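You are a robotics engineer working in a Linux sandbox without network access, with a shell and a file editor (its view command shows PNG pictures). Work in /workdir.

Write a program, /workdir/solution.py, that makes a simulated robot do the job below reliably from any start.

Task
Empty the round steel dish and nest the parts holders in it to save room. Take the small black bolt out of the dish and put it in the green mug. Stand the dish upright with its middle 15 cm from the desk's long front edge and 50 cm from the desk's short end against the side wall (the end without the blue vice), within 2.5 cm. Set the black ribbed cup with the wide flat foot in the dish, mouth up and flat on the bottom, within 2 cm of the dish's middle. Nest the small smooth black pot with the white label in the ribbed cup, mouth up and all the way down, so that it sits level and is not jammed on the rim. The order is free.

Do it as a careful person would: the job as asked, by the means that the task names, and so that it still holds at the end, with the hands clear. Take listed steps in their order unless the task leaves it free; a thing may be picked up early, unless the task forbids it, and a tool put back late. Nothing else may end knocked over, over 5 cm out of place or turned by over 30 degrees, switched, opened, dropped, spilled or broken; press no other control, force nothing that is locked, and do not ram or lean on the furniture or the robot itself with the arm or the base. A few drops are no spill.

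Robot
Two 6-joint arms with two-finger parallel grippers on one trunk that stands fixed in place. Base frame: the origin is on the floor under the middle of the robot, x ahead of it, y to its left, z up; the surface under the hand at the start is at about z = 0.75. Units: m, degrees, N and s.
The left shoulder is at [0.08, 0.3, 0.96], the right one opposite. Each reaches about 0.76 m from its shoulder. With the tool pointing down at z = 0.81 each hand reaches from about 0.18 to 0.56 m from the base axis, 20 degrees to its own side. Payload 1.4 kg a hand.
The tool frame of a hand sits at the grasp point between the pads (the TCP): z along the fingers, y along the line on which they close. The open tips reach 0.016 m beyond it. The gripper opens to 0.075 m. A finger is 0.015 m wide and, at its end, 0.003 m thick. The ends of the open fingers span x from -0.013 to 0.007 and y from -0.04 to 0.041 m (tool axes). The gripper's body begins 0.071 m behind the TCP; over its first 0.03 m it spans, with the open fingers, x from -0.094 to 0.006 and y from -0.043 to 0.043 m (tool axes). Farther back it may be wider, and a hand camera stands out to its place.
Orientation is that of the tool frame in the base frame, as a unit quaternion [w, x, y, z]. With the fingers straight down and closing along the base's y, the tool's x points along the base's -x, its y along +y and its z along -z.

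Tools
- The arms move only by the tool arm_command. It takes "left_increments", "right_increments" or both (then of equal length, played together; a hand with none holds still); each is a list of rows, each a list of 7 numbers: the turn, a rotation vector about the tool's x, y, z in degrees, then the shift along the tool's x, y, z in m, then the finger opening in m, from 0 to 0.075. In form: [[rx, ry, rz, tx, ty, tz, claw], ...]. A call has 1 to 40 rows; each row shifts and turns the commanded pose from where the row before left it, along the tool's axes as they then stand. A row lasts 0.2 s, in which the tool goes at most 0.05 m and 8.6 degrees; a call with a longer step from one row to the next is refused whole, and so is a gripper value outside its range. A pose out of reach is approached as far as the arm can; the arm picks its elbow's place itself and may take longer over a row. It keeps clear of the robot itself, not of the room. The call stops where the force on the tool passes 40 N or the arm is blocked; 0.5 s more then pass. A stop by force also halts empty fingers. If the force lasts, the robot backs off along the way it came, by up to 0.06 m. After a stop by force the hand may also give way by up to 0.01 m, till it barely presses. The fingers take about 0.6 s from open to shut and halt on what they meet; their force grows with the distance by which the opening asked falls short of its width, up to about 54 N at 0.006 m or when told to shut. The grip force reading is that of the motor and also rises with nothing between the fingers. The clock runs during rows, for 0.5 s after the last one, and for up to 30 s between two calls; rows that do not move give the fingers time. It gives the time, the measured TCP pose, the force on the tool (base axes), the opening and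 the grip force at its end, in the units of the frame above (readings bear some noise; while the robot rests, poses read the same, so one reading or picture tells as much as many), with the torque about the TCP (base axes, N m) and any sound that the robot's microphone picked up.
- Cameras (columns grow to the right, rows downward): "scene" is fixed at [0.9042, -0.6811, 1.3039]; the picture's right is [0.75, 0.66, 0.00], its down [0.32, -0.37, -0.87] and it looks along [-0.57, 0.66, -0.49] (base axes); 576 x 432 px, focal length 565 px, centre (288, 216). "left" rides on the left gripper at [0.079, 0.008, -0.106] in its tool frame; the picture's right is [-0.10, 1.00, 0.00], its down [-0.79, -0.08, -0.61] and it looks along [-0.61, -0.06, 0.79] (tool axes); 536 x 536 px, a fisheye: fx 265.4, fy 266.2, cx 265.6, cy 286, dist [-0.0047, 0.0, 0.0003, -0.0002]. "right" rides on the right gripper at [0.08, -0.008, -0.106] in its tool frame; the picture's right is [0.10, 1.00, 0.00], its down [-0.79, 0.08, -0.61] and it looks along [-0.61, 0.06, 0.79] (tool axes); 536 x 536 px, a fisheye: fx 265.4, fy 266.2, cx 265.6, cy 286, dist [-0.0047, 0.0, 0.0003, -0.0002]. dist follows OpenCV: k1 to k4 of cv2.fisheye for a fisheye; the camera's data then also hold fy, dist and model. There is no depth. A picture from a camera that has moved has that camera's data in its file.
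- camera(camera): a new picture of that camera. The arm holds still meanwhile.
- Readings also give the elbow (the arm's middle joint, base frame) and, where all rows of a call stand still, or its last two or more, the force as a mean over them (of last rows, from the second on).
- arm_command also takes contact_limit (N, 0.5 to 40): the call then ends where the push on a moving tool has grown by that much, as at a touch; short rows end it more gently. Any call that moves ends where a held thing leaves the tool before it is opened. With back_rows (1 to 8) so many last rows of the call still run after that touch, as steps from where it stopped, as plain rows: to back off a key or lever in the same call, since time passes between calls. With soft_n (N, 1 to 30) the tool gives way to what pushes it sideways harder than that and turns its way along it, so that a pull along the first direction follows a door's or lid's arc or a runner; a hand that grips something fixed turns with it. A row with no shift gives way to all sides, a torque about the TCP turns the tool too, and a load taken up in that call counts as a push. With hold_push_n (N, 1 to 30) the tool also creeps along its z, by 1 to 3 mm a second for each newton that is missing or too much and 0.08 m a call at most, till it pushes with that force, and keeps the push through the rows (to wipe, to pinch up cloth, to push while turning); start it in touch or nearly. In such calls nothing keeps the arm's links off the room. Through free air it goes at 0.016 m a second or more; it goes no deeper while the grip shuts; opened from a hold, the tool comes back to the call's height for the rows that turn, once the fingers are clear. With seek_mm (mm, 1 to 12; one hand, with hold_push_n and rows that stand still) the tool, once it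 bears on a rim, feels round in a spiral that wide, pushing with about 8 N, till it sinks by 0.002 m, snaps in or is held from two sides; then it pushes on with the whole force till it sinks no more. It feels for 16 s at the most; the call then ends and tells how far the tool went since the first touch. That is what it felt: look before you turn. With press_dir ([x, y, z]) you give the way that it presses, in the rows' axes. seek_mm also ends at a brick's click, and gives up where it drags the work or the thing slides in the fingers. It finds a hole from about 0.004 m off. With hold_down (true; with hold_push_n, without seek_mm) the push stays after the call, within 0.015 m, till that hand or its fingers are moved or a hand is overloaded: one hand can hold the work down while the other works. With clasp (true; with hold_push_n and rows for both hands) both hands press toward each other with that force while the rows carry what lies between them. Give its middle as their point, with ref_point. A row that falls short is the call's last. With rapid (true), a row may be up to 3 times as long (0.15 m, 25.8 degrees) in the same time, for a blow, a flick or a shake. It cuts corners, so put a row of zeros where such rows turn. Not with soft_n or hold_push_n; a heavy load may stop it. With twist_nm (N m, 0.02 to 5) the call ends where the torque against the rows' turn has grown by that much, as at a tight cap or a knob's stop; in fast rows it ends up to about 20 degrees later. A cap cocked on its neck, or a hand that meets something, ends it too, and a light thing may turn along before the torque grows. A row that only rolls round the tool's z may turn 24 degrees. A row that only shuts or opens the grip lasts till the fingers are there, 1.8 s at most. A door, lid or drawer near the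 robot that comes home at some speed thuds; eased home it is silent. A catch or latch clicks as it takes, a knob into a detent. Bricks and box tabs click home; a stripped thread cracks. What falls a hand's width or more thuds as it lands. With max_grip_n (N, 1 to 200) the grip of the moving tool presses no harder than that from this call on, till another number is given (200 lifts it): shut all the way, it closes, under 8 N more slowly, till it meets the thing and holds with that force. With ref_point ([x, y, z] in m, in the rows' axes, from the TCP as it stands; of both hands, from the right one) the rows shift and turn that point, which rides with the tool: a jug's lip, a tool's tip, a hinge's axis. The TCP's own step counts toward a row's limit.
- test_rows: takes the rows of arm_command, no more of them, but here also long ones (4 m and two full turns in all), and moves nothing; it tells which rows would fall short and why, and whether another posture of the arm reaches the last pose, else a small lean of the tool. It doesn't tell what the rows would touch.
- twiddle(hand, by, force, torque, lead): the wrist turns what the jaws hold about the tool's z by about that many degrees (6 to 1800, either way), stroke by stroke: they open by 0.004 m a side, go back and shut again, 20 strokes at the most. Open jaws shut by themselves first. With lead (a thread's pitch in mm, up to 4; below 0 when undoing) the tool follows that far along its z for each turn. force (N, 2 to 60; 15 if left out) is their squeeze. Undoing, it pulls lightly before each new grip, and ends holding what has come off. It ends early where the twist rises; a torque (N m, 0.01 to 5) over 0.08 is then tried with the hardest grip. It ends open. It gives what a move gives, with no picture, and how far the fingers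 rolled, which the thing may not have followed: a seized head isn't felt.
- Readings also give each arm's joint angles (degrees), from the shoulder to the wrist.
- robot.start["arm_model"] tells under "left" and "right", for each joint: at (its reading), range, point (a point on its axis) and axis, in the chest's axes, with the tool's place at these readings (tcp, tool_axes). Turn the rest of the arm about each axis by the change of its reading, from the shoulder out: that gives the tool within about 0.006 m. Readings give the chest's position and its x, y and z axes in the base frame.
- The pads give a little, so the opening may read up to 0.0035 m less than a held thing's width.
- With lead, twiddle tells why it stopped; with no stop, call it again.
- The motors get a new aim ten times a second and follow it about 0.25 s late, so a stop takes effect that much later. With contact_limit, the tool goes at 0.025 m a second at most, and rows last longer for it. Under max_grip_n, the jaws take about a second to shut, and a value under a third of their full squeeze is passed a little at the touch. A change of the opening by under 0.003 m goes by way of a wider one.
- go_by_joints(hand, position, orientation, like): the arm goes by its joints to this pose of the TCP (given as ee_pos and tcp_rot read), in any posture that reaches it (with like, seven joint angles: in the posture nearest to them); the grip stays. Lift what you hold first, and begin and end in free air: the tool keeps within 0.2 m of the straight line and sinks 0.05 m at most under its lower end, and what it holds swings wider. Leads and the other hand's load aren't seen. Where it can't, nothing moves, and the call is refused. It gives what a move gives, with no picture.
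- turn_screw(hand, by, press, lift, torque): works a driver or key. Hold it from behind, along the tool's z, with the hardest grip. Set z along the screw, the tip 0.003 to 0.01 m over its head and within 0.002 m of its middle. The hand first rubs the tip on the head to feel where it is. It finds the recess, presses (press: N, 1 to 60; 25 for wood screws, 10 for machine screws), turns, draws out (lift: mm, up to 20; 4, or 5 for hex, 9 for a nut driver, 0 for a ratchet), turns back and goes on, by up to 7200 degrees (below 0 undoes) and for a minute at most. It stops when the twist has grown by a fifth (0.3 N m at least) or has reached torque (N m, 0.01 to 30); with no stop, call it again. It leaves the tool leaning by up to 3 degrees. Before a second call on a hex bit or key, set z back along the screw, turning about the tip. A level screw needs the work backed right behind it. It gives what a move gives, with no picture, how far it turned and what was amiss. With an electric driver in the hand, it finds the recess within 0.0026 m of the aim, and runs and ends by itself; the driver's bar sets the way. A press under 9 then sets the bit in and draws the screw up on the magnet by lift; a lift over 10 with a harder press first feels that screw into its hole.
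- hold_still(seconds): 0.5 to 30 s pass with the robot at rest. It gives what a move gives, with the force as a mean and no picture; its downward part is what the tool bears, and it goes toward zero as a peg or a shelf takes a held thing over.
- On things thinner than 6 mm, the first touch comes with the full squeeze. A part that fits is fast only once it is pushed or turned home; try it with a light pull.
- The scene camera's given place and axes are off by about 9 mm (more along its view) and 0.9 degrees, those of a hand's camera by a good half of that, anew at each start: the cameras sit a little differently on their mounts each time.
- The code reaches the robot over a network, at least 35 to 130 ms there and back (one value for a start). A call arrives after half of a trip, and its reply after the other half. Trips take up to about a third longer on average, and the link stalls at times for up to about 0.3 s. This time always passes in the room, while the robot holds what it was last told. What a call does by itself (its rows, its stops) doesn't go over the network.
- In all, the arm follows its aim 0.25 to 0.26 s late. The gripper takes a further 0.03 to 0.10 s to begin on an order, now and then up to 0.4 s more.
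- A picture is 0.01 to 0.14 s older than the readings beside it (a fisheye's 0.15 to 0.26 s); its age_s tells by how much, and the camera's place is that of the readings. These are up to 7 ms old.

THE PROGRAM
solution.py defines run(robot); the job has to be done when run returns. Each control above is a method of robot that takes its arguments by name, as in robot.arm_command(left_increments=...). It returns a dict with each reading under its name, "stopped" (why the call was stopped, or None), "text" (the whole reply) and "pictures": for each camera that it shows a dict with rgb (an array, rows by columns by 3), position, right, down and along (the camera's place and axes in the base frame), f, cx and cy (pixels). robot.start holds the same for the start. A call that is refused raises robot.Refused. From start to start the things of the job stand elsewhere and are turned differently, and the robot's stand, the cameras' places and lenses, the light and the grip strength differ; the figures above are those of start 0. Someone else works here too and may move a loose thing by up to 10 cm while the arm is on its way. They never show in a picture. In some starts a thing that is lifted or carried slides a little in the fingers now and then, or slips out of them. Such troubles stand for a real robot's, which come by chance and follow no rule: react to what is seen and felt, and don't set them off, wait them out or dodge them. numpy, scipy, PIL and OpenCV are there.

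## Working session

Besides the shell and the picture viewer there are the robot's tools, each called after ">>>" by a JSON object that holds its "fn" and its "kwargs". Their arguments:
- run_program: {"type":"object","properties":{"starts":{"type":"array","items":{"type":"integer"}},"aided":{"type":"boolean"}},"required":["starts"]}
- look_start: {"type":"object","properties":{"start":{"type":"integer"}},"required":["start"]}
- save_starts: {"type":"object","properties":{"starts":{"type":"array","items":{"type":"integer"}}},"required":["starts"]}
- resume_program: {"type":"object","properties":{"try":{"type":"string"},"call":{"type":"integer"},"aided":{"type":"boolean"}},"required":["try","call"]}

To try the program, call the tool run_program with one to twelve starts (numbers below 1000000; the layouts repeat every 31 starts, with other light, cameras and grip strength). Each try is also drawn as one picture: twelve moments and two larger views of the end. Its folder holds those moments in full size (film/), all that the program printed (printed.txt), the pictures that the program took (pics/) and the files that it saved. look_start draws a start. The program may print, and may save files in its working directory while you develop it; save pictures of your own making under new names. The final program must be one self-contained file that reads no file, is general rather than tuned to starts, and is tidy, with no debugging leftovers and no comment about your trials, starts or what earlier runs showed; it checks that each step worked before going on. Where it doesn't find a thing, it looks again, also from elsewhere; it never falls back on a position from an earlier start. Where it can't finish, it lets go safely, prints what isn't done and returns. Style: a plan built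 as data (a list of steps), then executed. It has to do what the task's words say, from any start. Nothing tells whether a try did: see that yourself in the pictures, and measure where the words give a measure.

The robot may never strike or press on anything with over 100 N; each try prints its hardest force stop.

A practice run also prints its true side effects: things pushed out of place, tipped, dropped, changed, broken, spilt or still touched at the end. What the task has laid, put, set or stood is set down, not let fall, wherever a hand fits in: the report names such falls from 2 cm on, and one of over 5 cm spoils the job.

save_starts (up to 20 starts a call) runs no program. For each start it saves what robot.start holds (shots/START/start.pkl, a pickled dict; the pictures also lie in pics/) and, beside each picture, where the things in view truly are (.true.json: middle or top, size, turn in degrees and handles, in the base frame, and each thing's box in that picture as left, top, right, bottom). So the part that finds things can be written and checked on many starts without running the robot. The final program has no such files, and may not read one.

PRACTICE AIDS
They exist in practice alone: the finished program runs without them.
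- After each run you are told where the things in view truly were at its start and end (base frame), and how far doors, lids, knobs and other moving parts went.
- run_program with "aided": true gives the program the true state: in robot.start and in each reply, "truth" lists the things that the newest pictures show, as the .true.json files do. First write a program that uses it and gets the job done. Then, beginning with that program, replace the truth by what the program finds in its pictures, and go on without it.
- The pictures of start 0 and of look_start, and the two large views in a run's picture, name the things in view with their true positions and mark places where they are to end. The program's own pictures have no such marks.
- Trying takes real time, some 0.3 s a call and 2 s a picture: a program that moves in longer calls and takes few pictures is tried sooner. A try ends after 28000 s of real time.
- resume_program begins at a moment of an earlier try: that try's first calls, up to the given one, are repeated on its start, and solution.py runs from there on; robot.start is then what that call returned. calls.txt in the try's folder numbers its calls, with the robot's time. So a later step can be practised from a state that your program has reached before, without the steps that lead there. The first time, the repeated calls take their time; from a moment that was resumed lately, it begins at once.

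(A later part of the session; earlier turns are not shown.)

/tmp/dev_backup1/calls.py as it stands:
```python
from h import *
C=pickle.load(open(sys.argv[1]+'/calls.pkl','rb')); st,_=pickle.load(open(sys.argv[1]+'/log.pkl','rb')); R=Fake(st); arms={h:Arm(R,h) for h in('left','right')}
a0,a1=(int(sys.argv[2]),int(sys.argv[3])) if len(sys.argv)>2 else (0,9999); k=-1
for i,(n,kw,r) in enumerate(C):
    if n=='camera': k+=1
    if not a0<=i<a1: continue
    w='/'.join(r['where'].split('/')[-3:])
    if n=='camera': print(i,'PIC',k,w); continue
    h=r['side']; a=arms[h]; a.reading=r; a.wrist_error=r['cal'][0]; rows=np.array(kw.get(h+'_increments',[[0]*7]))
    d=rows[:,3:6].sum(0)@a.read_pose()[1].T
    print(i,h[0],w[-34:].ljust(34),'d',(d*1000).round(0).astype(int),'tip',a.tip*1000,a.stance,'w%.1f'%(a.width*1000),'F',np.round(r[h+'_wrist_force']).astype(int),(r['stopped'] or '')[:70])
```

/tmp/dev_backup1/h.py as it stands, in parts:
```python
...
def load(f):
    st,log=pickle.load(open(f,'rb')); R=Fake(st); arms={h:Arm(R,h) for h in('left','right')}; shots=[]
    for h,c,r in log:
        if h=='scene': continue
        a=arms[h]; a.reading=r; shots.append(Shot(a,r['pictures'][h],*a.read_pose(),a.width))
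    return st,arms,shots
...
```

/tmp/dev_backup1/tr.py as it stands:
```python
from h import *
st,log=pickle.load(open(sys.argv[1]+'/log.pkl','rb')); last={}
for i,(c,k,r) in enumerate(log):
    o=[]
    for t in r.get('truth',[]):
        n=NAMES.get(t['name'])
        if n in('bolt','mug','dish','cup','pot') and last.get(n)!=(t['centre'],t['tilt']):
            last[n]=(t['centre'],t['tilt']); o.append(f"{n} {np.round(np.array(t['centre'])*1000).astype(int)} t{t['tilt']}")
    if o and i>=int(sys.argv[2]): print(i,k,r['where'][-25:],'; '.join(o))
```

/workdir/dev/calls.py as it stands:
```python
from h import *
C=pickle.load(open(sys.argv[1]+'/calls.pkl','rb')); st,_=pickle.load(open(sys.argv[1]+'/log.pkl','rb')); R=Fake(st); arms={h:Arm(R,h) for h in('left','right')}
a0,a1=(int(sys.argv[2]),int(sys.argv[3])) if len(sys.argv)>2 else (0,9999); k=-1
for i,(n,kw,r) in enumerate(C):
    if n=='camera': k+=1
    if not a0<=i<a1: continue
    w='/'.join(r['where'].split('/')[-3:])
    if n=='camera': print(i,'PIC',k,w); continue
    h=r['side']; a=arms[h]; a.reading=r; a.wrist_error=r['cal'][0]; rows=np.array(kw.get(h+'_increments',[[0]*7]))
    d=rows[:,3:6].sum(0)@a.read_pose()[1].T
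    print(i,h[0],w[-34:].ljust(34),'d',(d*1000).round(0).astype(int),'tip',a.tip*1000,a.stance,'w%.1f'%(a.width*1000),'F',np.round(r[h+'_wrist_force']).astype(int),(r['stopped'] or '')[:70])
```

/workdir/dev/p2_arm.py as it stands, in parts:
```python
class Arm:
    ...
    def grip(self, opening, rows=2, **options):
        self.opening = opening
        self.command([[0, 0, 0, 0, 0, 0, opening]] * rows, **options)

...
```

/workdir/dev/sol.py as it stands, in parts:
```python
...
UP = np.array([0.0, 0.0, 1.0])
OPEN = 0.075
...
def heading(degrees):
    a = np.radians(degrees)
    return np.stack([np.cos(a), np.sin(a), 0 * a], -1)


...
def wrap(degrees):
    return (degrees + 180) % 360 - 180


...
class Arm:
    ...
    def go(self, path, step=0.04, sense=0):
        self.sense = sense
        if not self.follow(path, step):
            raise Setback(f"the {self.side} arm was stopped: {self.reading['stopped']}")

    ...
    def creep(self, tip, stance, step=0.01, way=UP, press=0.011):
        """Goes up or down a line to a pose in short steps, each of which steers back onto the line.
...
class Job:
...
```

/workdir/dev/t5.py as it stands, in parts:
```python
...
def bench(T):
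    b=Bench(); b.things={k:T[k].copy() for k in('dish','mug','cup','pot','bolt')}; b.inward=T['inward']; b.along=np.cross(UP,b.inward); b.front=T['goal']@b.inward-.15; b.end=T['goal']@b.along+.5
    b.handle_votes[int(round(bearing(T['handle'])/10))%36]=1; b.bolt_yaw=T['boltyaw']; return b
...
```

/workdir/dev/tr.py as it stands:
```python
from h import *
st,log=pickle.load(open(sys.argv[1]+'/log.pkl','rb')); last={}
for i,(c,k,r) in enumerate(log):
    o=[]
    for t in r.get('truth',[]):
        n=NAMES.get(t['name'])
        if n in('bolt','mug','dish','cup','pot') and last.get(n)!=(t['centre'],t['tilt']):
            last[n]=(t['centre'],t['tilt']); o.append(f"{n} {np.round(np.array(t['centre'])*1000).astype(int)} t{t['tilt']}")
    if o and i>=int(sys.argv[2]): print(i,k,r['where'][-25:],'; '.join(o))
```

>>> {"fn": "run_program", "kwargs": {"starts": [3,4,5,7,9,11], "aided": true}}

```text
start 3: the program ran to its end; ended at 815 s after 714 calls; force stops 0; side effects: none; picture: runs/012_start3/film.png
truly, at the start (base frame, m): short five-millimetre bolt middle [0.56, -0.041, 0.767], turned -90.0 degrees; mug middle [0.476, -0.192, 0.797], turned 126.0 degrees; steel parts dish middle [0.56, -0.03, 0.771], turned -90.0 degrees; desk front strip top [0.545, -0.5, 0.75], turned -90.0 degrees; ribbed end cap middle [0.599, 0.308, 0.762], turned -113.0 degrees; small black pot middle [0.476, 0.397, 0.767], turned 121.0 degrees; medium eight-millimetre bolt middle [0.708, 0.273, 0.755], turned -80.0 degrees; cross screwdriver middle [0.715, -0.45, 0.765], turned -82.0 degrees; long eight-millimetre bolt middle [0.701, 0.563, 0.755], turned -100.0 degrees; yellow bolt middle [0.715, -0.59, 0.768], turned -78.0 degrees; yellow nut middle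 [0.715, -0.59, 0.764], turned -78.0 degrees
truly, at the end (base frame, m): mug middle [0.476, -0.192, 0.797], turned 126.0 degrees; steel parts dish middle [0.565, 0.152, 0.771], turned -69.0 degrees; desk front strip top [0.545, -0.5, 0.75], turned -90.0 degrees; ribbed end cap middle [0.573, 0.137, 0.782], turned -135.0 degrees; small black pot middle [0.573, 0.134, 0.795], turned 90.0 degrees
truly, parts that move: controller power button slides from 0 (shut) to 2 (open) mm: -0 at the start, -0 to -0 on the way, -0 at the end
bolt in None 1
bolt in None 0
bolt in None 37
bolt in mug 9
Setback while trying to see where the bolt is: the bolt was not seen
bolt in None 1
bolt in None 0
bolt in None 38
bolt in mug 9
Setback while trying to see where the bolt is: the bolt was not seen
bolt in None 1
bolt in None 0
bolt in None 40
bolt in mug 8
Setback while trying to see where the bolt is: the bolt was not seen
bolt in None 1
bolt in None 0
bolt in None 38
bolt in mug 8
Setback while trying to see where the bolt is: the bolt was not seen
bolt in None 1
bolt in None 0
bolt in None 37
bolt in mug 9
Setback while trying to see where the bolt is: the bolt was not seen
bolt in None 1
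bolt in None 0
bolt in None 38
bolt in mug 7
Setback while trying to see where the bolt is: the bolt was not seen
dish left 0.4 [ 10.  20. -22.] [ 30.  20. -22.]
set dish [-0. -0. -9.]
cup left 0.6 [ 0. 25.  0.] [-20.  25.   0.]
gauge (array([ 1., -0.,  0.]), 0.88)
gauge (array([-1.,  0., -4.]), 0.89)
set cup [ 7. -2.  7.]
Setback while trying to set the ribbed cup in the dish: the cup was not seen from close by
pot left 0.3 [10. 25.  0.] [-20.  25.   0.]
gauge (array([-1.,  0.,  1.]), 0.6)
gauge (array([ 1., -0., -0.]), 0.57)
Setback while trying to nest the pot in the cup: the cup was not seen from close by
pot left 0.0 [10. 25.  0.] [10. 25.  0.]
set pot [ 4.  2. -9.]
pot left 0.3 [10. 25.  0.] [-20.  25.   0.]
gauge (array([-4., -1., -0.]), 0.63)
gauge (array([ 1., -1., -1.]), 0.56)
set pot [ 3. -1.  3.]
Setback while trying to nest the pot in the cup: the pot was not seen from close by
Not done: see where the bolt is
Not done: put the bolt in the mug

start 4: the program ran to its end; ended at 436 s after 412 calls; force stops 0; side effects: none; picture: runs/012_start4/film.png
truly, at the start (base frame, m): short five-millimetre bolt middle [0.261, -0.39, 0.767], turned -135.0 degrees; mug middle [0.038, -0.511, 0.797], turned 95.0 degrees; steel parts dish middle [0.269, -0.382, 0.771], turned -135.0 degrees; ribbed end cap middle [0.651, -0.089, 0.762], turned 102.0 degrees; small black pot middle [0.535, -0.028, 0.767], turned 178.0 degrees; controller power button middle [0.416, -0.472, 0.768], slid to -0.0 (shut 0.0, open 0.002); medium eight-millimetre bolt middle [0.587, -0.273, 0.755], turned -125.0 degrees; vented controller lid middle [0.415, -0.517, 0.784], turned -106.0 degrees; black controller box middle [0.422, -0.52, 0.766], turned -114.0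 degrees; long six-millimetre bolt middle [0.607, -0.448, 0.754], turned 65.0 degrees; black controller box cord middle [0.668, -0.417, 0.764]; short six-millimetre bolt middle [0.63, -0.486, 0.754], turned 15.0 degrees; controller plug middle [0.826, -0.402, 0.88], turned -135.0 degrees
truly, at the end (base frame, m): mug middle [0.038, -0.511, 0.797], turned 95.0 degrees; steel parts dish middle [0.405, -0.265, 0.771], turned -103.0 degrees; ribbed end cap middle [0.411, -0.265, 0.776], turned 96.0 degrees; small black pot middle [0.411, -0.265, 0.791], turned 157.0 degrees; vented controller lid middle [0.415, -0.517, 0.784], turned -106.0 degrees; black controller box middle [0.422, -0.52, 0.766], turned -114.0 degrees; medium eight-millimetre bolt middle [0.587, -0.273, 0.755], turned -125.0 degrees
truly, parts that move: controller power button slides from 0 (shut) to 2 (open) mm: -0 at the start, -0 to -0 on the way, -0 at the end
Setback while trying to survey the desk: the cup was not seen
bolt in dish 32
bolt right 0.6 [50.  0.  0.] [-160.   20.    0.]
bolt in dish 39
bolt in dish 34
bolt in mug 27
dish right 0.1 [-30.  15. -22.] [  0.  15. -22.]
set dish [ 0. -2. -5.]
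cup right 3.4 [20. 40.  0.] [10. 40.  0.]
gauge None
gauge None
set cup [ 9.  1. -3.]
pot right 0.4 [30. 30.  0.] [10. 30.  0.]
gauge (array([-2., -1.,  1.]), 0.54)
gauge (array([ 0.,  0., -0.]), 0.52)
rim [6. 1. 6.]
rim [11.  1.  5.]
set pot [18.  2.  5.]
Setback while trying to nest the pot in the cup: the cup was not seen from close by
pot right 0.1 [10. 15.  0.] [10. 15.  0.]
gauge (array([-4.,  0.,  3.]), 0.58)
gauge (array([ 0., -0., -0.]), 0.57)
Setback while trying to nest the pot in the cup: the cup was not seen from close by
pot right 0.0 [10. 15.  0.] [20. 15.  0.]
set pot [0. 1. 4.]
cup right 0.1 [20. 15.  0.] [10. 15.  0.]
gauge (array([-3., -1.,  3.]), 0.68)
gauge (array([ 0.,  0., -4.]), 0.64)
set cup [-0.  1.  8.]
All done.

start 5: the program ran to its end; ended at 478 s after 431 calls; force stops 0; side effects: none; picture: runs/012_start5/film.png
truly, at the start (base frame, m): short five-millimetre bolt middle [0.51, -0.141, 0.767], turned -90.0 degrees; mug middle [0.47, -0.382, 0.797], turned 67.0 degrees; steel parts dish middle [0.51, -0.13, 0.771], turned -90.0 degrees; desk front strip top [0.495, -0.6, 0.75], turned -90.0 degrees; ribbed end cap middle [0.613, 0.328, 0.762], turned -47.0 degrees; small black pot middle [0.481, 0.228, 0.767], turned -56.0 degrees; medium eight-millimetre bolt middle [0.658, 0.173, 0.755], turned -80.0 degrees; long eight-millimetre bolt middle [0.651, 0.463, 0.755], turned -100.0 degrees; short eight-millimetre bolt middle [0.716, 0.449, 0.755], turned -60.0 degrees; vented controller lid middle [0.709, -0.122, 0.784], turned -61.0 degrees; cross screwdriver middle [0.665, -0.55, 0.765], turned -82.0 degrees; black controller box middle [0.716, -0.119, 0.766], turned -69.0 degrees; chalk stub middle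 [0.769, 0.488, 0.755], turned -66.0 degrees
truly, at the end (base frame, m): mug middle [0.47, -0.382, 0.797], turned 67.0 degrees; steel parts dish middle [0.517, 0.046, 0.771], turned -81.0 degrees; desk front strip top [0.495, -0.6, 0.75], turned -90.0 degrees; ribbed end cap middle [0.568, 0.319, 0.762], turned -52.0 degrees; small black pot middle [0.481, 0.228, 0.767], turned -56.0 degrees
truly, parts that move: controller power button slides from 0 (shut) to 2 (open) mm: -0 at the start, -0 to -0 on the way, -0 at the end
bolt in dish 21
bolt right 0.2 [90.  5. -5.] [-10.  20.   0.]
bolt in dish 32
bolt in dish 23
bolt in mug 27
dish right 0.3 [ 0. 20. 22.] [10. 20. 22.]
set dish [ 0.  1. -3.]
cup left 0.8 [ 0. 30.  0.] [-30.  30.   0.]
gauge None
gauge None
Setback while trying to set the ribbed cup in the dish: the dish was not seen from close by
cup left 0.0 [ 0. 30.  0.] [ 0. 30.  0.]
set cup [ 2. -3. 12.]
cup left 0.4 [ 0. 25.  0.] [-30.  25.   0.]
gauge (array([-0., -0.,  1.]), 0.94)
gauge (array([ 0., -0., -0.]), 0.9)
Setback while trying to set the ribbed cup in the dish: the dish was not seen from close by
cup left 0.0 [ 0. 25.  0.] [ 0. 25.  0.]
set cup [2. 0. 4.]
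cup left 0.4 [ 0. 25.  0.] [-30.  25.   0.]
Setback while trying to set the ribbed cup in the dish: the cup is not where it was
cup left 0.5 [-10.  25.   0.] [-30.  25.   0.]
Setback while trying to set the ribbed cup in the dish: the cup is not where it was
cup left 0.4 [ 0. 25.  0.] [-30.  25.   0.]
gauge (array([-1., -0.,  0.]), 0.94)
gauge (array([ 0., -0., -0.]), 0.91)
Setback while trying to set the ribbed cup in the dish: the dish was not seen from close by
cup left 0.0 [ 0. 25.  0.] [ 0. 25.  0.]
set cup [3. 2. 4.]
cup left 0.4 [ 0. 25.  0.] [-30.  25.   0.]
gauge (array([ 0., -0.,  0.]), 0.93)
gauge (array([-0.,  0.,  0.]), 0.89)
Setback while trying to set the ribbed cup in the dish: the dish was not seen from close by
cup left 0.0 [ 0. 25.  0.] [ 0. 25.  0.]
set cup [1. 1. 5.]
Not done: set the ribbed cup in the dish
Not done: nest the pot in the cup

start 7: the program ran to its end; ended at 217 s after 218 calls; force stops 0; side effects: none; picture: runs/012_start7/film.png
truly, at the start (base frame, m): short five-millimetre bolt middle [0.51, -0.091, 0.767], turned -90.0 degrees; mug middle [0.558, -0.238, 0.797], turned -20.0 degrees; steel parts dish middle [0.51, -0.08, 0.771], turned -90.0 degrees; desk front strip top [0.495, -0.55, 0.75], turned -90.0 degrees; ribbed end cap middle [0.447, 0.382, 0.762], turned 117.0 degrees; small black pot middle [0.407, 0.252, 0.767], turned 98.0 degrees; cross screwdriver middle [0.665, -0.5, 0.765], turned -82.0 degrees; vented controller lid middle [0.709, -0.072, 0.784], turned -61.0 degrees; black controller box middle [0.716, -0.069, 0.766], turned -69.0 degrees; yellow bolt middle [0.665, -0.64, 0.768], turned -78.0 degrees; yellow nut middle [0.665, -0.64, 0.764], turned -78.0 degrees
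truly, at the end (base frame, m): mug middle [0.558, -0.238, 0.797], turned -20.0 degrees; steel parts dish middle [0.52, 0.102, 0.771], turned -69.0 degrees; desk front strip top [0.495, -0.55, 0.75], turned -90.0 degrees; ribbed end cap middle [0.521, 0.101, 0.776], turned 77.0 degrees; small black pot middle [0.521, 0.101, 0.785], turned 77.0 degrees
truly, parts that move: controller power button slides from 0 (shut) to 2 (open) mm: -0 at the start, -0 to -0 on the way, -0 at the end
bolt in dish 25
bolt right 0.8 [ 90.   5. -10.] [10. 20.  0.]
bolt in dish 34
bolt in dish 30
bolt in mug 54
dish left 0.3 [-80.  20.  22.] [-60.  20.  22.]
set dish [1. 1. 6.]
cup left 0.3 [10. 20.  0.] [-30.  20.   0.]
gauge (array([0., 0., 1.]), 0.89)
gauge (array([ 1., -0., -1.]), 0.84)
set cup [ 0. -0.  0.]
pot left 0.1 [-10.  20.   0.] [-30.  20.   0.]
gauge (array([-0.,  0.,  0.]), 0.62)
gauge (array([ 1., -1., -1.]), 0.6)
set pot [ 2. -2. -0.]
All done.

start 9: the program ran to its end; ended at 203 s after 214 calls; force stops 0; side effects: none; picture: runs/012_start9/film.png
truly, at the start (base frame, m): short five-millimetre bolt middle [0.46, -0.091, 0.767], turned -90.0 degrees; mug middle [0.48, -0.323, 0.797], turned -61.0 degrees; steel parts dish middle [0.46, -0.08, 0.771], turned -90.0 degrees; desk front strip top [0.445, -0.55, 0.75], turned -90.0 degrees; ribbed end cap middle [0.441, 0.354, 0.762], turned 137.0 degrees; small black pot middle [0.354, 0.254, 0.767], turned -93.0 degrees; cross screwdriver middle [0.615, -0.5, 0.765], turned -82.0 degrees; vented controller lid middle [0.659, -0.072, 0.784], turned -61.0 degrees; black controller box middle [0.666, -0.069, 0.766], turned -69.0 degrees; yellow bolt middle [0.615, -0.64, 0.768], turned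 -78.0 degrees; yellow nut middle [0.615, -0.64, 0.764], turned -78.0 degrees
truly, at the end (base frame, m): mug middle [0.479, -0.323, 0.797], turned -62.0 degrees; steel parts dish middle [0.466, 0.106, 0.771], turned -70.0 degrees; desk front strip top [0.445, -0.55, 0.75], turned -90.0 degrees; ribbed end cap middle [0.467, 0.109, 0.776], turned 107.0 degrees; small black pot middle [0.467, 0.109, 0.79], turned -113.0 degrees; medium eight-millimetre bolt middle [0.608, 0.223, 0.755], turned -80.0 degrees
truly, parts that move: controller power button slides from 0 (shut) to 2 (open) mm: -0 at the start, -0 to -0 on the way, -0 at the end
bolt in dish 32
bolt right 0.0 [90.  5.  0.] [ 0. 20.  0.]
bolt in dish 31
bolt in dish 23
bolt in mug 38
dish left 0.2 [-20.  20. -22.] [  0.  20. -22.]
set dish [-0. -1.  0.]
cup left 0.2 [10. 15.  0.] [-20.  15.   0.]
gauge (array([1., 0., 0.]), 0.94)
gauge (array([ 0., -0.,  0.]), 0.94)
set cup [ 0. -1.  3.]
pot left 0.0 [-10.  15.   0.] [-30.  15.   0.]
gauge (array([-1., -0.,  0.]), 0.67)
gauge (array([ 1., -0., -0.]), 0.64)
set pot [ 1. -0.  4.]
All done.

start 11: the program ran to its end; ended at 245 s after 232 calls; force stops 0; side effects: none; picture: runs/012_start11/film.png
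truly, at the start (base frame, m): short five-millimetre bolt middle [0.46, -0.091, 0.767], turned -90.0 degrees; mug middle [0.462, -0.327, 0.797], turned -1.0 degrees; steel parts dish middle [0.46, -0.08, 0.771], turned -90.0 degrees; desk front strip top [0.445, -0.55, 0.75], turned -90.0 degrees; ribbed end cap middle [0.509, 0.362, 0.762], turned -89.0 degrees; small black pot middle [0.398, 0.278, 0.767], turned 32.0 degrees; cross screwdriver middle [0.615, -0.5, 0.765], turned -82.0 degrees; vented controller lid middle [0.659, -0.072, 0.784], turned -61.0 degrees; black controller box middle [0.666, -0.069, 0.766], turned -69.0 degrees; yellow bolt middle [0.615, -0.64, 0.768], turned -78.0 degrees; yellow nut middle [0.615, -0.64, 0.764], turned -78.0 degrees
truly, at the end (base frame, m): mug middle [0.462, -0.327, 0.797], turned -1.0 degrees; steel parts dish middle [0.468, 0.085, 0.771], turned -76.0 degrees; desk front strip top [0.445, -0.55, 0.75], turned -90.0 degrees; ribbed end cap middle [0.47, 0.085, 0.776], turned -130.0 degrees; small black pot middle [0.47, 0.085, 0.79], turned 12.0 degrees; medium eight-millimetre bolt middle [0.608, 0.223, 0.755], turned -80.0 degrees
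truly, parts that move: controller power button slides from 0 (shut) to 2 (open) mm: -0 at the start, -0 to -0 on the way, -0 at the end
bolt in dish 36
bolt right 0.1 [90.  5.  0.] [ 0. 20.  0.]
bolt in dish 29
bolt in dish 20
bolt in mug 33
dish left 0.2 [-70.  15.  22.] [-50.  15.  22.]
set dish [ 1. -1. -3.]
cup left 0.2 [10. 15.  0.] [-30.  15.   0.]
gauge (array([3., 0., 1.]), 0.91)
gauge (array([-0.,  0.,  0.]), 0.81)
set cup [-1. -1.  1.]
pot left 0.1 [ 0. 15.  0.] [-20.  15.   0.]
gauge (array([-0.,  0.,  1.]), 0.69)
gauge (array([ 1., -1., -1.]), 0.63)
set pot [ 1. -2.  4.]
All done.
```

```bash
cd /workdir && ls runs/012_start9 && python3 - <<'EOF'
import sys; sys.path.insert(0,'dev')
from h import *
for n in (7,9,11):
    C=pickle.load(open(f'runs/012_start{n}/calls.pkl','rb')); ks=[i for i,c in enumerate(C) if 'feel_into' in c[2]['where']]; print(n,ks[0],ks[-1])
EOF
python3 dev/tr.py runs/012_start9 22; python3 dev/calls.py runs/012_start9 190 208 | cut -c1-130
```

```text
calls.pkl
calls.txt
film
film.png
log.pkl
pics
printed.txt
solution.py
7 189 203
9 187 200
11 202 216
24 183 empt/bring/play/take/look pot [354 255 786] t0
25 186 _down/approach/sight/look pot [469 110 835] t0
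26 209 /play/set_down/sight/look cup [467 109 776] t0; pot [467 109 790] t0
190 l set_down/feel_into_cup/creep       d [ 0  1 -6] tip [466.  101.9 817.5] [-30.2  15.    0.2] w54.6 F [-2  2  1] 
191 l set_down/feel_into_cup/creep       d [ 0  1 -4] tip [464.9 102.7 811. ] [-30.2  15.    0.2] w54.6 F [ 1 -2  1] 
192 l set_down/feel_into_cup/creep       d [ 1  0 -4] tip [465.  102.4 807.9] [-30.2  14.9  -0.1] w54.6 F [-4  1  2] 
193 l set_down/feel_into_cup/creep       d [ 1  0 -4] tip [467.6 101.  806.5] [-30.   15.6  -0.1] w54.6 F [ 0 -1  2] 
194 l set_down/feel_into_cup/creep       d [-2  1 -4] tip [465.6 102.5 801. ] [-30.   15.   -0.1] w54.6 F [1 0 2] 
195 l set_down/feel_into_cup/creep       d [ 0  0 -4] tip [466.3 102.4 797.9] [-29.9  15.2  -0.1] w54.6 F [ 4 -2  2] 
196 l set_down/feel_into_cup/creep       d [-1  0 -4] tip [465.8 101.9 797.1] [-30.   15.2  -0.1] w54.6 F [ 1 -1  3] 
197 l set_down/feel_into_cup/creep       d [ 0  1 -4] tip [465.9 102.1 796.6] [-30.1  15.2  -0.1] w54.6 F [ 1 -1  5] 
198 l set_down/feel_into_cup/creep       d [ 0  0 -4] tip [466.3 102.  796.5] [-30.1  15.2  -0.1] w54.6 F [-3  1  6] 
199 l set_down/feel_into_cup/creep       d [-1  0 -4] tip [466.4 102.1 796.2] [-30.1  15.2  -0.1] w54.6 F [-2  0  7] 
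200 l set_down/feel_into_cup/creep       d [ 2 -2 11] tip [466.6 102.  797. ] [-30.2  15.3  -0. ] w54.6 F [-1  0  3] 
201 l set_down/release/grip              d [0 0 0] tip [466.4 101.7 795.6] [-30.5  15.4  -0.1] w74.9 F [-1  0  3] 
202 l set_down/release/creep             d [ 0  0 10] tip [461.5 104.3 795.9] [-30.4  14.3  -0.1] w74.9 F [-4  1 -1] 
203 l set_down/release/creep             d [ 5 -2 10] tip [466.2 102.  801.5] [-30.5  14.9  -0.1] w74.9 F [ 0  1 -3] 
204 l set_down/release/creep             d [ 0  0 10] tip [465.9 102.  808.3] [-30.5  14.9  -0.1] w74.9 F [ 0  0 -3] 
205 l set_down/release/creep             d [ 0  0 10] tip [467.5 100.7 819.5] [-30.1  15.5  -0.1] w74.9 F [ 5 -3 -3] 
206 l set_down/release/creep             d [-1  1  7] tip [466.6 102.4 826. ] [-30.   15.6  -0.1] w74.9 F [ 0  0 -3] 
207 l set_down/release/creep             d [ 0 -1 20] tip [465.8 101.7 847.2] [-30.3  15.2  -0. ] w74.9 F [ 1  0 -2] 
```

```bash
cd /workdir && sed -n '1,3p;199,203p' runs/012_start9/calls.txt | cut -c1-150; cat > solution.py <<'EOF'
import numpy as np
from scipy.spatial.transform import Rotation as Ro
def run(robot):
    r=robot.arm_command(left_increments=[[0,0,0,0,0,0,0]])
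    def rep(tag):
        t={x['name']:x for x in robot.camera(camera='left')['truth']}
        p,c=t['small black pot'],t['ribbed end cap']
        print(tag,np.round(np.array(r['left_ee_pos'])*1000,1),np.round(r['left_wrist_force']).astype(int),'pot',p['centre'],p['yaw'],p['tilt'],'cup',c['centre'][:2],c['yaw'])
    def mv(d,a=0,n=1):
        nonlocal r
        w,x,y,z=r['left_tcp_rot']; R=Ro.from_quat([x,y,z,w]).as_matrix()
        r=robot.arm_command(left_increments=[[*(np.array([0,0,a])@R/n),*(np.array(d)@R/n),0]]*n,ref_point=[0.006,0,0.016])
    rep('start')
    for i in range(3): mv([0,0,-.01]); rep('press')
    for a in (8,8,8,-8,-8,-8): mv([0,0,0],a,2); rep(f'twist{a}')
EOF
```

```text
1 1.6 s arm_command
2 1.6 s camera
3 3.6 s arm_command
199 190.2 s arm_command
200 191.0 s arm_command
201 191.8 s arm_command
202 193.0 s arm_command
203 193.7 s arm_command
```

>>> {"fn": "resume_program", "kwargs": {"try": "012_start9", "call": 200, "aided": true}}

```text
start 9: the program ran to its end; ended at 200 s after 20 calls; force stops 0; side effects: black pot is still touched; picture: runs/013_start9/film.png
truly, at the start (base frame, m): short five-millimetre bolt middle [0.46, -0.091, 0.767], turned -90.0 degrees; mug middle [0.48, -0.323, 0.797], turned -61.0 degrees; steel parts dish middle [0.46, -0.08, 0.771], turned -90.0 degrees; desk front strip top [0.445, -0.55, 0.75], turned -90.0 degrees; ribbed end cap middle [0.441, 0.354, 0.762], turned 137.0 degrees; small black pot middle [0.354, 0.254, 0.767], turned -93.0 degrees; cross screwdriver middle [0.615, -0.5, 0.765], turned -82.0 degrees; vented controller lid middle [0.659, -0.072, 0.784], turned -61.0 degrees; black controller box middle [0.666, -0.069, 0.766], turned -69.0 degrees;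 yellow bolt middle [0.615, -0.64, 0.768], turned -78.0 degrees; yellow nut middle [0.615, -0.64, 0.764], turned -78.0 degrees
truly, at the end (base frame, m): mug middle [0.479, -0.323, 0.797], turned -62.0 degrees; steel parts dish middle [0.466, 0.106, 0.771], turned -71.0 degrees; desk front strip top [0.445, -0.55, 0.75], turned -90.0 degrees; ribbed end cap middle [0.489, 0.1, 0.776], turned 109.0 degrees; small black pot middle [0.489, 0.1, 0.79], turned -112.0 degrees; medium eight-millimetre bolt middle [0.608, 0.223, 0.755], turned -80.0 degrees; controller power button middle [0.628, -0.04, 0.768], slid to -0.0 (shut 0.0, open 0.002); vented controller lid middle [0.659, -0.072, 0.784], turned -61.0 degrees; black controller box middle [0.666, -0.069, 0.766], turned -69.0 degrees; black controller box cord middle [0.767, 0.178, 0.764]; controller plug middle [0.868, 0.3, 0.88], turned -90.0 degrees; long eight-millimetre bolt middle [0.601, 0.513, 0.755], turned -100.0 degrees; short eight-millimetre bolt middle [0.666, 0.499, 0.755], turned -60.0 degrees
truly, parts that move: controller power button slides from 0 (shut) to 2 (open) mm: -0 at the start, -0 to -0 on the way, -0 at the end
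start [467.5 101.1 812.8] [-3  1  7] pot [0.467, 0.109, 0.79] -113.0 0 cup [0.467, 0.109] 107.0
press [467.5 100.9 812.1] [-2  1 11] pot [0.467, 0.108, 0.79] -113.0 0 cup [0.467, 0.108] 107.0
press [468.4 101.1 811.1] [-2  1 17] pot [0.468, 0.108, 0.79] -113.0 0 cup [0.468, 0.108] 108.0
press [468.5 100.7 810.8] [-2  1 21] pot [0.468, 0.108, 0.79] -113.0 0 cup [0.468, 0.108] 108.0
twist8 [471.9  98.5 810.9] [-6  3 19] pot [0.472, 0.106, 0.79] -106.0 0 cup [0.472, 0.106] 114.0
twist8 [476.2  96.9 811. ] [-7  3 18] pot [0.477, 0.105, 0.79] -98.0 0 cup [0.477, 0.105] 122.0
twist8 [479.7  95.7 811.3] [-2  2 17] pot [0.481, 0.104, 0.79] -90.0 0 cup [0.481, 0.104] 130.0
twist-8 [482.9  94.3 811.5] [ 0 -1 18] pot [0.484, 0.103, 0.79] -96.0 0 cup [0.484, 0.103] 124.0
twist-8 [485.9  93.5 811.5] [-4  1 16] pot [0.487, 0.101, 0.79] -104.0 0 cup [0.487, 0.101] 117.0
twist-8 [487.6  92.1 811.6] [-4  1 16] pot [0.489, 0.1, 0.79] -112.0 0 cup [0.489, 0.1] 109.0
```

```bash
cd /workdir && python3 - <<'EOF'
import sys; sys.path.insert(0,'dev')
from h import *
for n in (7,9,11,4):
    st,log=pickle.load(open(f'runs/012_start{n}/log.pkl','rb'))
    r=[r for _,_,r in log if any(t['name']=='small black pot' for t in r['truth'])][-1]
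    for t in r['truth']:
        if 'pot' in t['name'] or 'ribbed' in t['name']: print(n,{k:v for k,v in t.items() if k!='box'})
EOF
ls runs/012_start9/film; python3 - <<'EOF'
import cv2,numpy as np
a=[cv2.imread(f'/workdir/runs/012_start{n}/film.png')[600:1000,0:1280] for n in (7,9)]
cv2.imwrite('/workdir/dev/m1.png',cv2.resize(np.vstack([x[130:330,250:1200] for x in a]),None,fx=2,fy=2,interpolation=cv2.INTER_CUBIC))
EOF
```

```text
7 {'name': 'ribbed end cap', 'centre': [0.521, 0.101, 0.776], 'size': [0.071, 0.071, 0.024], 'yaw': 77.0, 'tilt': 0, 'foot_top_z': [0.764, 0.788]}
7 {'name': 'small black pot', 'centre': [0.521, 0.101, 0.785], 'size': [0.057, 0.055, 0.035], 'yaw': 77.0, 'tilt': 0, 'foot_top_z': [0.768, 0.803]}
9 {'name': 'ribbed end cap', 'centre': [0.467, 0.109, 0.776], 'size': [0.071, 0.071, 0.024], 'yaw': 107.0, 'tilt': 0, 'foot_top_z': [0.764, 0.788]}
9 {'name': 'small black pot', 'centre': [0.467, 0.109, 0.79], 'size': [0.057, 0.055, 0.035], 'yaw': -113.0, 'tilt': 0, 'foot_top_z': [0.773, 0.808]}
11 {'name': 'ribbed end cap', 'centre': [0.47, 0.085, 0.776], 'size': [0.071, 0.071, 0.024], 'yaw': -130.0, 'tilt': 0, 'foot_top_z': [0.764, 0.788]}
11 {'name': 'small black pot', 'centre': [0.47, 0.085, 0.79], 'size': [0.057, 0.055, 0.035], 'yaw': 12.0, 'tilt': 1, 'foot_top_z': [0.772, 0.808]}
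4 {'name': 'ribbed end cap', 'centre': [0.411, -0.265, 0.776], 'size': [0.071, 0.071, 0.024], 'yaw': 96.0, 'tilt': 0, 'foot_top_z': [0.764, 0.788]}
4 {'name': 'small black pot', 'centre': [0.411, -0.265, 0.791], 'size': [0.057, 0.055, 0.035], 'yaw': 157.0, 'tilt': 2, 'foot_top_z': [0.772, 0.809]}
00_0s.png
01_26s.png
02_38s.png
03_55s.png
04_72s.png
05_82s.png
06_101s.png
07_113s.png
08_133s.png
09_157s.png
10_175s.png
11_203s.png
```

View /workdir/dev/m1.png

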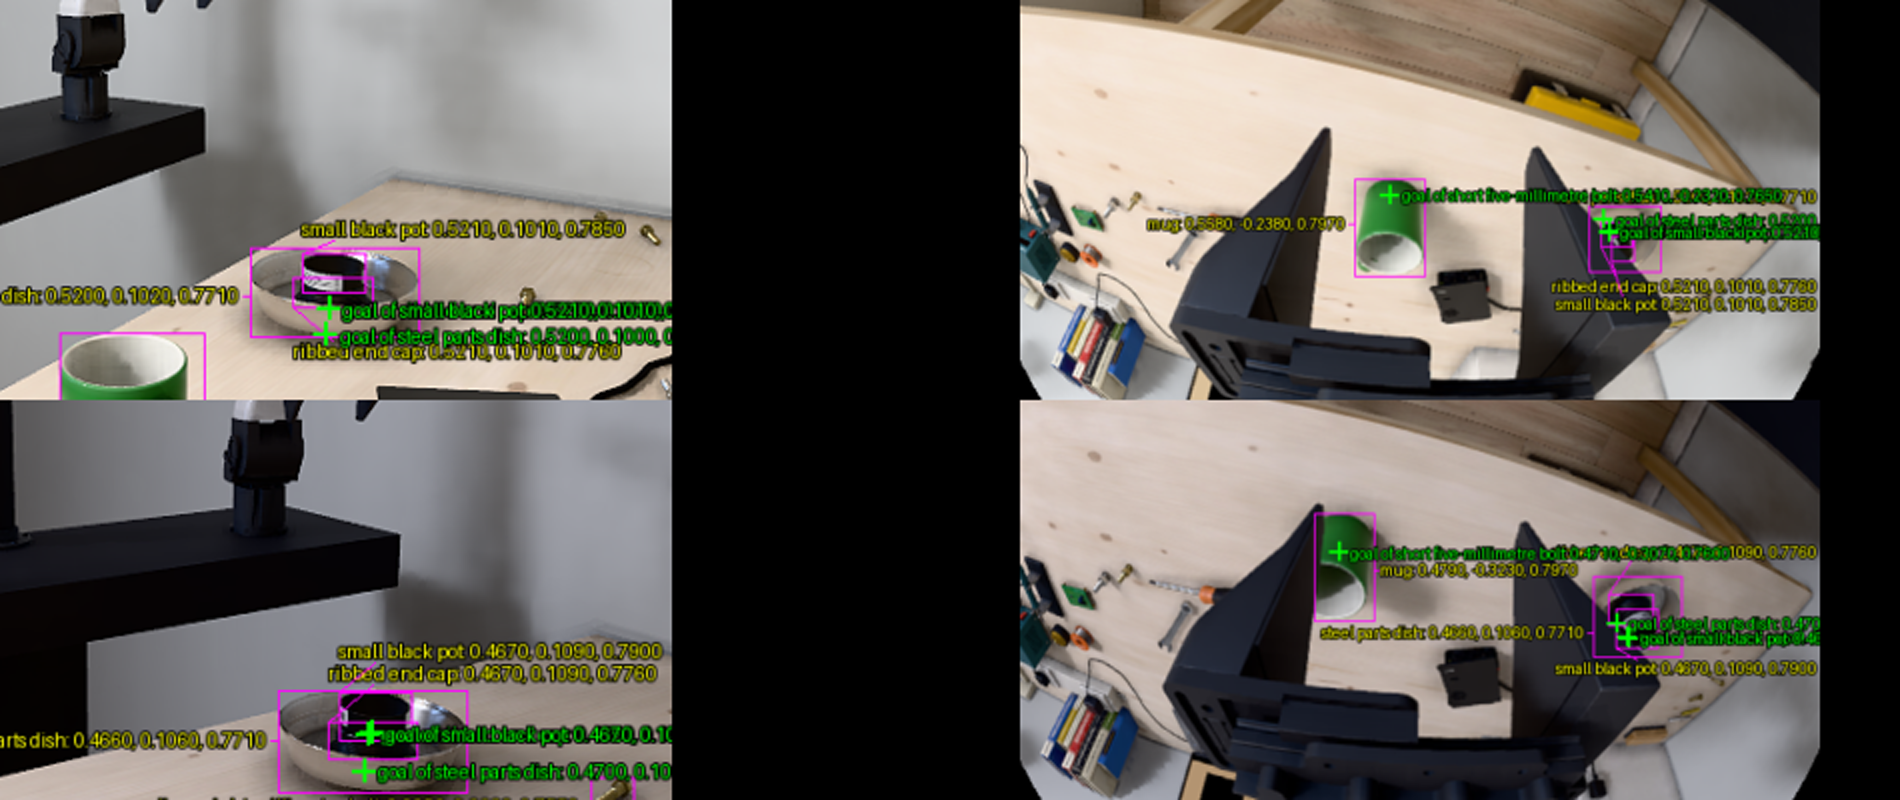

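```bash
cd /workdir && python3 - <<'EOF'
import cv2,numpy as np
a=cv2.imread('/workdir/start0/pics/000_left.png'); print(a.shape)
cv2.imwrite('/workdir/dev/m1.png',cv2.resize(a[100:400],None,fx=3,fy=3,interpolation=cv2.INTER_CUBIC))
EOF
```

```text
(536, 536, 3)
```

View /workdir/dev/m1.png

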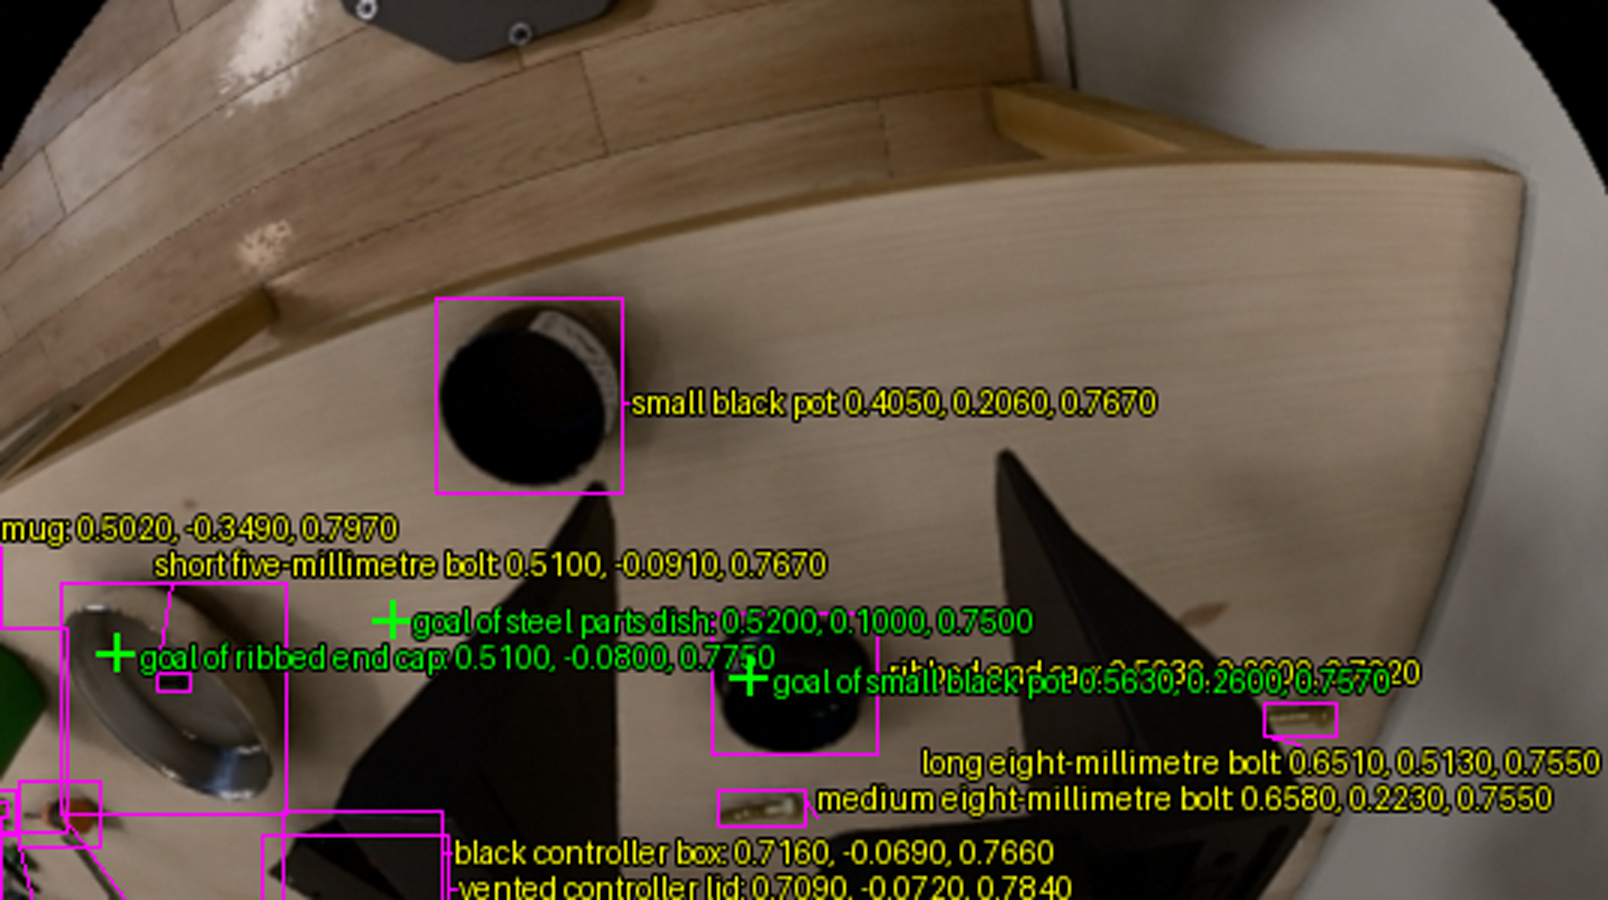

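```bash
cd /workdir && cat > dev/exp.py <<'EOF'
# exp.py RUN CALL bodyfile : builds a solution.py that restores the arms' calibration at that call and runs body
import sys,pickle,base64
run,call,body=sys.argv[1],int(sys.argv[2]),sys.argv[3]
st,log=pickle.load(open(run+'/log.pkl','rb')); C=pickle.load(open(run+'/calls.pkl','rb'))
st={**st,'pictures':{k:{a:b for a,b in p.items() if a!='rgb'} for k,p in st['pictures'].items()}}
cal={r['side']:r['cal'] for n,k,r in C[:call] if r['side']}
things=[r['things'] for h,c,r in log if c<call][-1]
blob=base64.b64encode(pickle.dumps((st,cal,things))).decode()
open('solution.py','w').write(open('dev/sol.py').read()+f'''
import pickle,base64
def restore(robot):
    st,cal,things=pickle.loads(base64.b64decode("{blob}")); now=robot.start; robot.start=st
    job=Job(robot); job.bench.things=things
    for a in job.arms: a.wrist_error,a.camera_place=cal[a.side]; a.reading=now
    return job
'''+open(body).read())
EOF
cat > /tmp/b1.py <<'EOF'
def run(robot):
    job=restore(robot); arm=job.arms[0]; arm.opening=0.0
    def tr():
        t={x['name']:x for x in robot.camera(camera='left')['truth']}; return t['small black pot'],t['ribbed end cap']
    tip=arm.tip; foot=tip+.0045*heading(-30)
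    for yaw in list(range(-45,-125,-15))+list(range(-15,75,15)):
        s=np.array([yaw,15,0.]); 
        arm.creep(arm.tip+UP*.010,arm.stance,step=.005); p0,c0=tr()
        t=foot-.0045*heading(yaw); arm.go([(t*[1,1,0]+UP*arm.tip[2],s)])
        arm.creep(t-UP*.02,s,step=.004); p,c=tr()
        print(yaw,'lifted cup',c0['foot_top_z'][0],'pot',p0['foot_top_z'][0],'| rel',wrap(p['yaw']-c['yaw']),'depth',round((p['centre'][2]-c['centre'][2])*1000),'tilt',p['tilt'],c['centre'][:2])
EOF
python3 dev/exp.py runs/012_start9 200 /tmp/b1.py
```

```text
(no output)
```

>>> {"fn": "resume_program", "kwargs": {"try": "012_start9", "call": 200, "aided": true}}

```text
start 9: the program ran to its end; ended at 360 s after 234 calls; force stops 0; side effects: black pot is still touched; ribbed cap does not stay where it was left; picture: runs/014_start9/film.png
truly, at the start (base frame, m): short five-millimetre bolt middle [0.46, -0.091, 0.767], turned -90.0 degrees; mug middle [0.48, -0.323, 0.797], turned -61.0 degrees; steel parts dish middle [0.46, -0.08, 0.771], turned -90.0 degrees; desk front strip top [0.445, -0.55, 0.75], turned -90.0 degrees; ribbed end cap middle [0.441, 0.354, 0.762], turned 137.0 degrees; small black pot middle [0.354, 0.254, 0.767], turned -93.0 degrees; cross screwdriver middle [0.615, -0.5, 0.765], turned -82.0 degrees; vented controller lid middle [0.659, -0.072, 0.784], turned -61.0 degrees; black controller box middle [0.666, -0.069, 0.766], turned -69.0 degrees; yellow bolt middle [0.615, -0.64, 0.768], turned -78.0 degrees; yellow nut middle [0.615, -0.64, 0.764], turned -78.0 degrees
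truly, at the end (base frame, m): mug middle [0.479, -0.323, 0.797], turned -62.0 degrees; steel parts dish middle [0.466, 0.106, 0.771], turned -70.0 degrees; desk front strip top [0.445, -0.55, 0.75], turned -90.0 degrees; ribbed end cap middle [0.469, 0.106, 0.778], turned 168.0 degrees; small black pot middle [0.471, 0.105, 0.802], turned -23.0 degrees; medium eight-millimetre bolt middle [0.608, 0.223, 0.755], turned -80.0 degrees; controller power button middle [0.628, -0.04, 0.768], slid to -0.0 (shut 0.0, open 0.002); vented controller lid middle [0.659, -0.072, 0.784], turned -61.0 degrees; black controller box middle [0.666, -0.069, 0.766], turned -69.0 degrees; long six-millimetre bolt middle [0.745, 0.113, 0.754], turned 110.0 degrees; black controller box cord middle [0.767, 0.178, 0.764]; short six-millimetre bolt middle [0.789, 0.102, 0.754], turned 60.0 degrees; six-millimetre nut middle [0.81, 0.135, 0.752], turned -73.0 degrees; long eight-millimetre bolt middle [0.601, 0.513, 0.755], turned -100.0 degrees; controller plug middle [0.868, 0.3, 0.88], turned -90.0 degrees; short eight-millimetre bolt middle [0.666, 0.499, 0.755], turned -60.0 degrees
truly, parts that move: controller power button slides from 0 (shut) to 2 (open) mm: -0 at the start, -0 to -0 on the way, -0 at the end
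-45 lifted cup 0.767 pot 0.776 | rel 139.0 depth 14 tilt 0 [0.469, 0.108]
-60 lifted cup 0.767 pot 0.775 | rel 139.0 depth 14 tilt 1 [0.47, 0.109]
-75 lifted cup 0.774 pot 0.782 | rel 138.0 depth 14 tilt 1 [0.468, 0.109]
-90 lifted cup 0.775 pot 0.784 | rel 138.0 depth 14 tilt 1 [0.47, 0.108]
-105 lifted cup 0.774 pot 0.783 | rel 137.0 depth 14 tilt 1 [0.469, 0.109]
-120 lifted cup 0.774 pot 0.782 | rel 136.0 depth 13 tilt 1 [0.47, 0.109]
-15 lifted cup 0.773 pot 0.781 | rel 133.0 depth 11 tilt 1 [0.468, 0.108]
0 lifted cup 0.774 pot 0.78 | rel 131.0 depth 26 tilt 2 [0.468, 0.108]
15 lifted cup 0.764 pot 0.792 | rel 145.0 depth 24 tilt 2 [0.468, 0.108]
30 lifted cup 0.764 pot 0.792 | rel 160.0 depth 12 tilt 2 [0.469, 0.106]
45 lifted cup 0.774 pot 0.78 | rel 155.0 depth 10 tilt 3 [0.468, 0.106]
60 lifted cup 0.764 pot 0.779 | rel 169.0 depth 24 tilt 2 [0.469, 0.106]
```

```bash
cd /workdir && cat > /tmp/b1.py <<'EOF'
def run(robot):
    job=restore(robot); arm=job.arms[0]; arm.opening=0.0
    def tr():
        t={x['name']:x for x in robot.camera(camera='left')['truth']}; return t['small black pot'],t['ribbed end cap']
    s=np.array([-30,15,0.]); seat=np.array([466,102,792])/1000; c0=np.array(tr()[1]['centre']); out=[]
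    for k in range(13):
        p,c=tr(); t=seat+(np.array(c['centre'])-c0)*[1,1,0]
        arm.go([(arm.tip+(np.array(c['centre'])-p['centre'])*[1,1,0],s)]); t=arm.tip*[1,1,0]+UP*seat[2]; p,c=tr(); t=t+(np.array(c['centre'])-p['centre'])*[1,1,0]
        dz=arm.tip[2]-(p['centre'][2]-.785); t[2]=dz
        for _ in range(3):
            if arm.creep(t+UP*.011,s,step=.004): break
        arm.grip(OPEN); p,c=tr(); out.append((wrap(p['yaw']-c['yaw']),round((p['centre'][2]-c['centre'][2])*1000),p['tilt']))
        s2=s+[15,0,0]; g=seat+(np.array(p['centre'])-[c0[0],c0[1],.785])
        arm.go([(g+UP*.01,s2)]); arm.creep(g,s2,step=.005); arm.grip(0.0); arm.creep(g+UP*.035,s2); arm.go([(arm.tip,s)])
    print(out)
EOF
python3 dev/exp.py runs/012_start9 187 /tmp/b1.py
```

```text
(no output)
```

>>> {"fn": "resume_program", "kwargs": {"try": "012_start9", "call": 187, "aided": true}}

```text
start 9: the program ran to its end; ended at 499 s after 407 calls; force stops 0; side effects: black pot is still touched; picture: runs/015_start9/film.png
truly, at the start (base frame, m): short five-millimetre bolt middle [0.46, -0.091, 0.767], turned -90.0 degrees; mug middle [0.48, -0.323, 0.797], turned -61.0 degrees; steel parts dish middle [0.46, -0.08, 0.771], turned -90.0 degrees; desk front strip top [0.445, -0.55, 0.75], turned -90.0 degrees; ribbed end cap middle [0.441, 0.354, 0.762], turned 137.0 degrees; small black pot middle [0.354, 0.254, 0.767], turned -93.0 degrees; cross screwdriver middle [0.615, -0.5, 0.765], turned -82.0 degrees; vented controller lid middle [0.659, -0.072, 0.784], turned -61.0 degrees; black controller box middle [0.666, -0.069, 0.766], turned -69.0 degrees; yellow bolt middle [0.615, -0.64, 0.768], turned -78.0 degrees; yellow nut middle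 [0.615, -0.64, 0.764], turned -78.0 degrees
truly, at the end (base frame, m): mug middle [0.479, -0.323, 0.797], turned -62.0 degrees; steel parts dish middle [0.477, 0.143, 0.771], turned -83.0 degrees; desk front strip top [0.445, -0.55, 0.75], turned -90.0 degrees; ribbed end cap middle [0.47, 0.156, 0.815], turned -19.0 degrees; small black pot middle [0.47, 0.157, 0.829], turned 43.0 degrees; medium eight-millimetre bolt middle [0.608, 0.223, 0.755], turned -80.0 degrees; vented controller lid middle [0.659, -0.072, 0.784], turned -61.0 degrees; black controller box middle [0.666, -0.069, 0.766], turned -69.0 degrees; black controller box cord middle [0.767, 0.178, 0.764]; long eight-millimetre bolt middle [0.601, 0.513, 0.755], turned -100.0 degrees; controller plug middle [0.868, 0.3, 0.88], turned -90.0 degrees
truly, parts that move: controller power button slides from 0 (shut) to 2 (open) mm: -0 at the start, -0 to -0 on the way, -0 at the end
[(139.0, 19, 13), (124.0, 19, 18), (106.0, 20, 25), (90.0, 21, 27), (78.0, 9, 0), (77.0, 10, 6), (77.0, 10, 10), (76.0, 11, 11), (78.0, 10, 19), (77.0, 9, 0), (77.0, 9, 0), (77.0, 9, 0), (62.0, 15, 1)]
```

```bash
cd /workdir && cat > /tmp/b1.py <<'EOF'
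def run(robot):
    job=restore(robot); arm=job.arms[0]; arm.opening=0.0
    def tr(tag):
        t={x['name']:x for x in robot.camera(camera='left')['truth']}; p,c=t['small black pot'],t['ribbed end cap']
        print(tag,'z%.1f'%(arm.tip[2]*1000),'F',round(arm.reading['left_wrist_force'][2]),'rel',wrap(p['yaw']-c['yaw']),'depth',round((p['centre'][2]-c['centre'][2])*1000),'tilt',p['tilt'],c['tilt'],c['centre'][:2])
    tip=arm.tip; s=np.array([-30,15,0.])
    for _ in range(2): arm.go([(tip*[1,1,0]+UP*(arm.tip[2]-.01),s)])
    tr('press')
    for amp in (3,5):
      for d in ((0,1,0),(0,-1,0),(0,0,1),(0,0,-1),(0,0,0)):
        arm.go([(tip*[1,1,0]+UP*arm.tip[2],s+amp*np.array(d))]); tr(f'{amp}{d}')
    for _ in range(3): arm.go([(tip*[1,1,0]+UP*(arm.tip[2]-.01),s)])
    tr('press')
EOF
python3 dev/exp.py runs/012_start9 200 /tmp/b1.py
```

```text
(no output)
```

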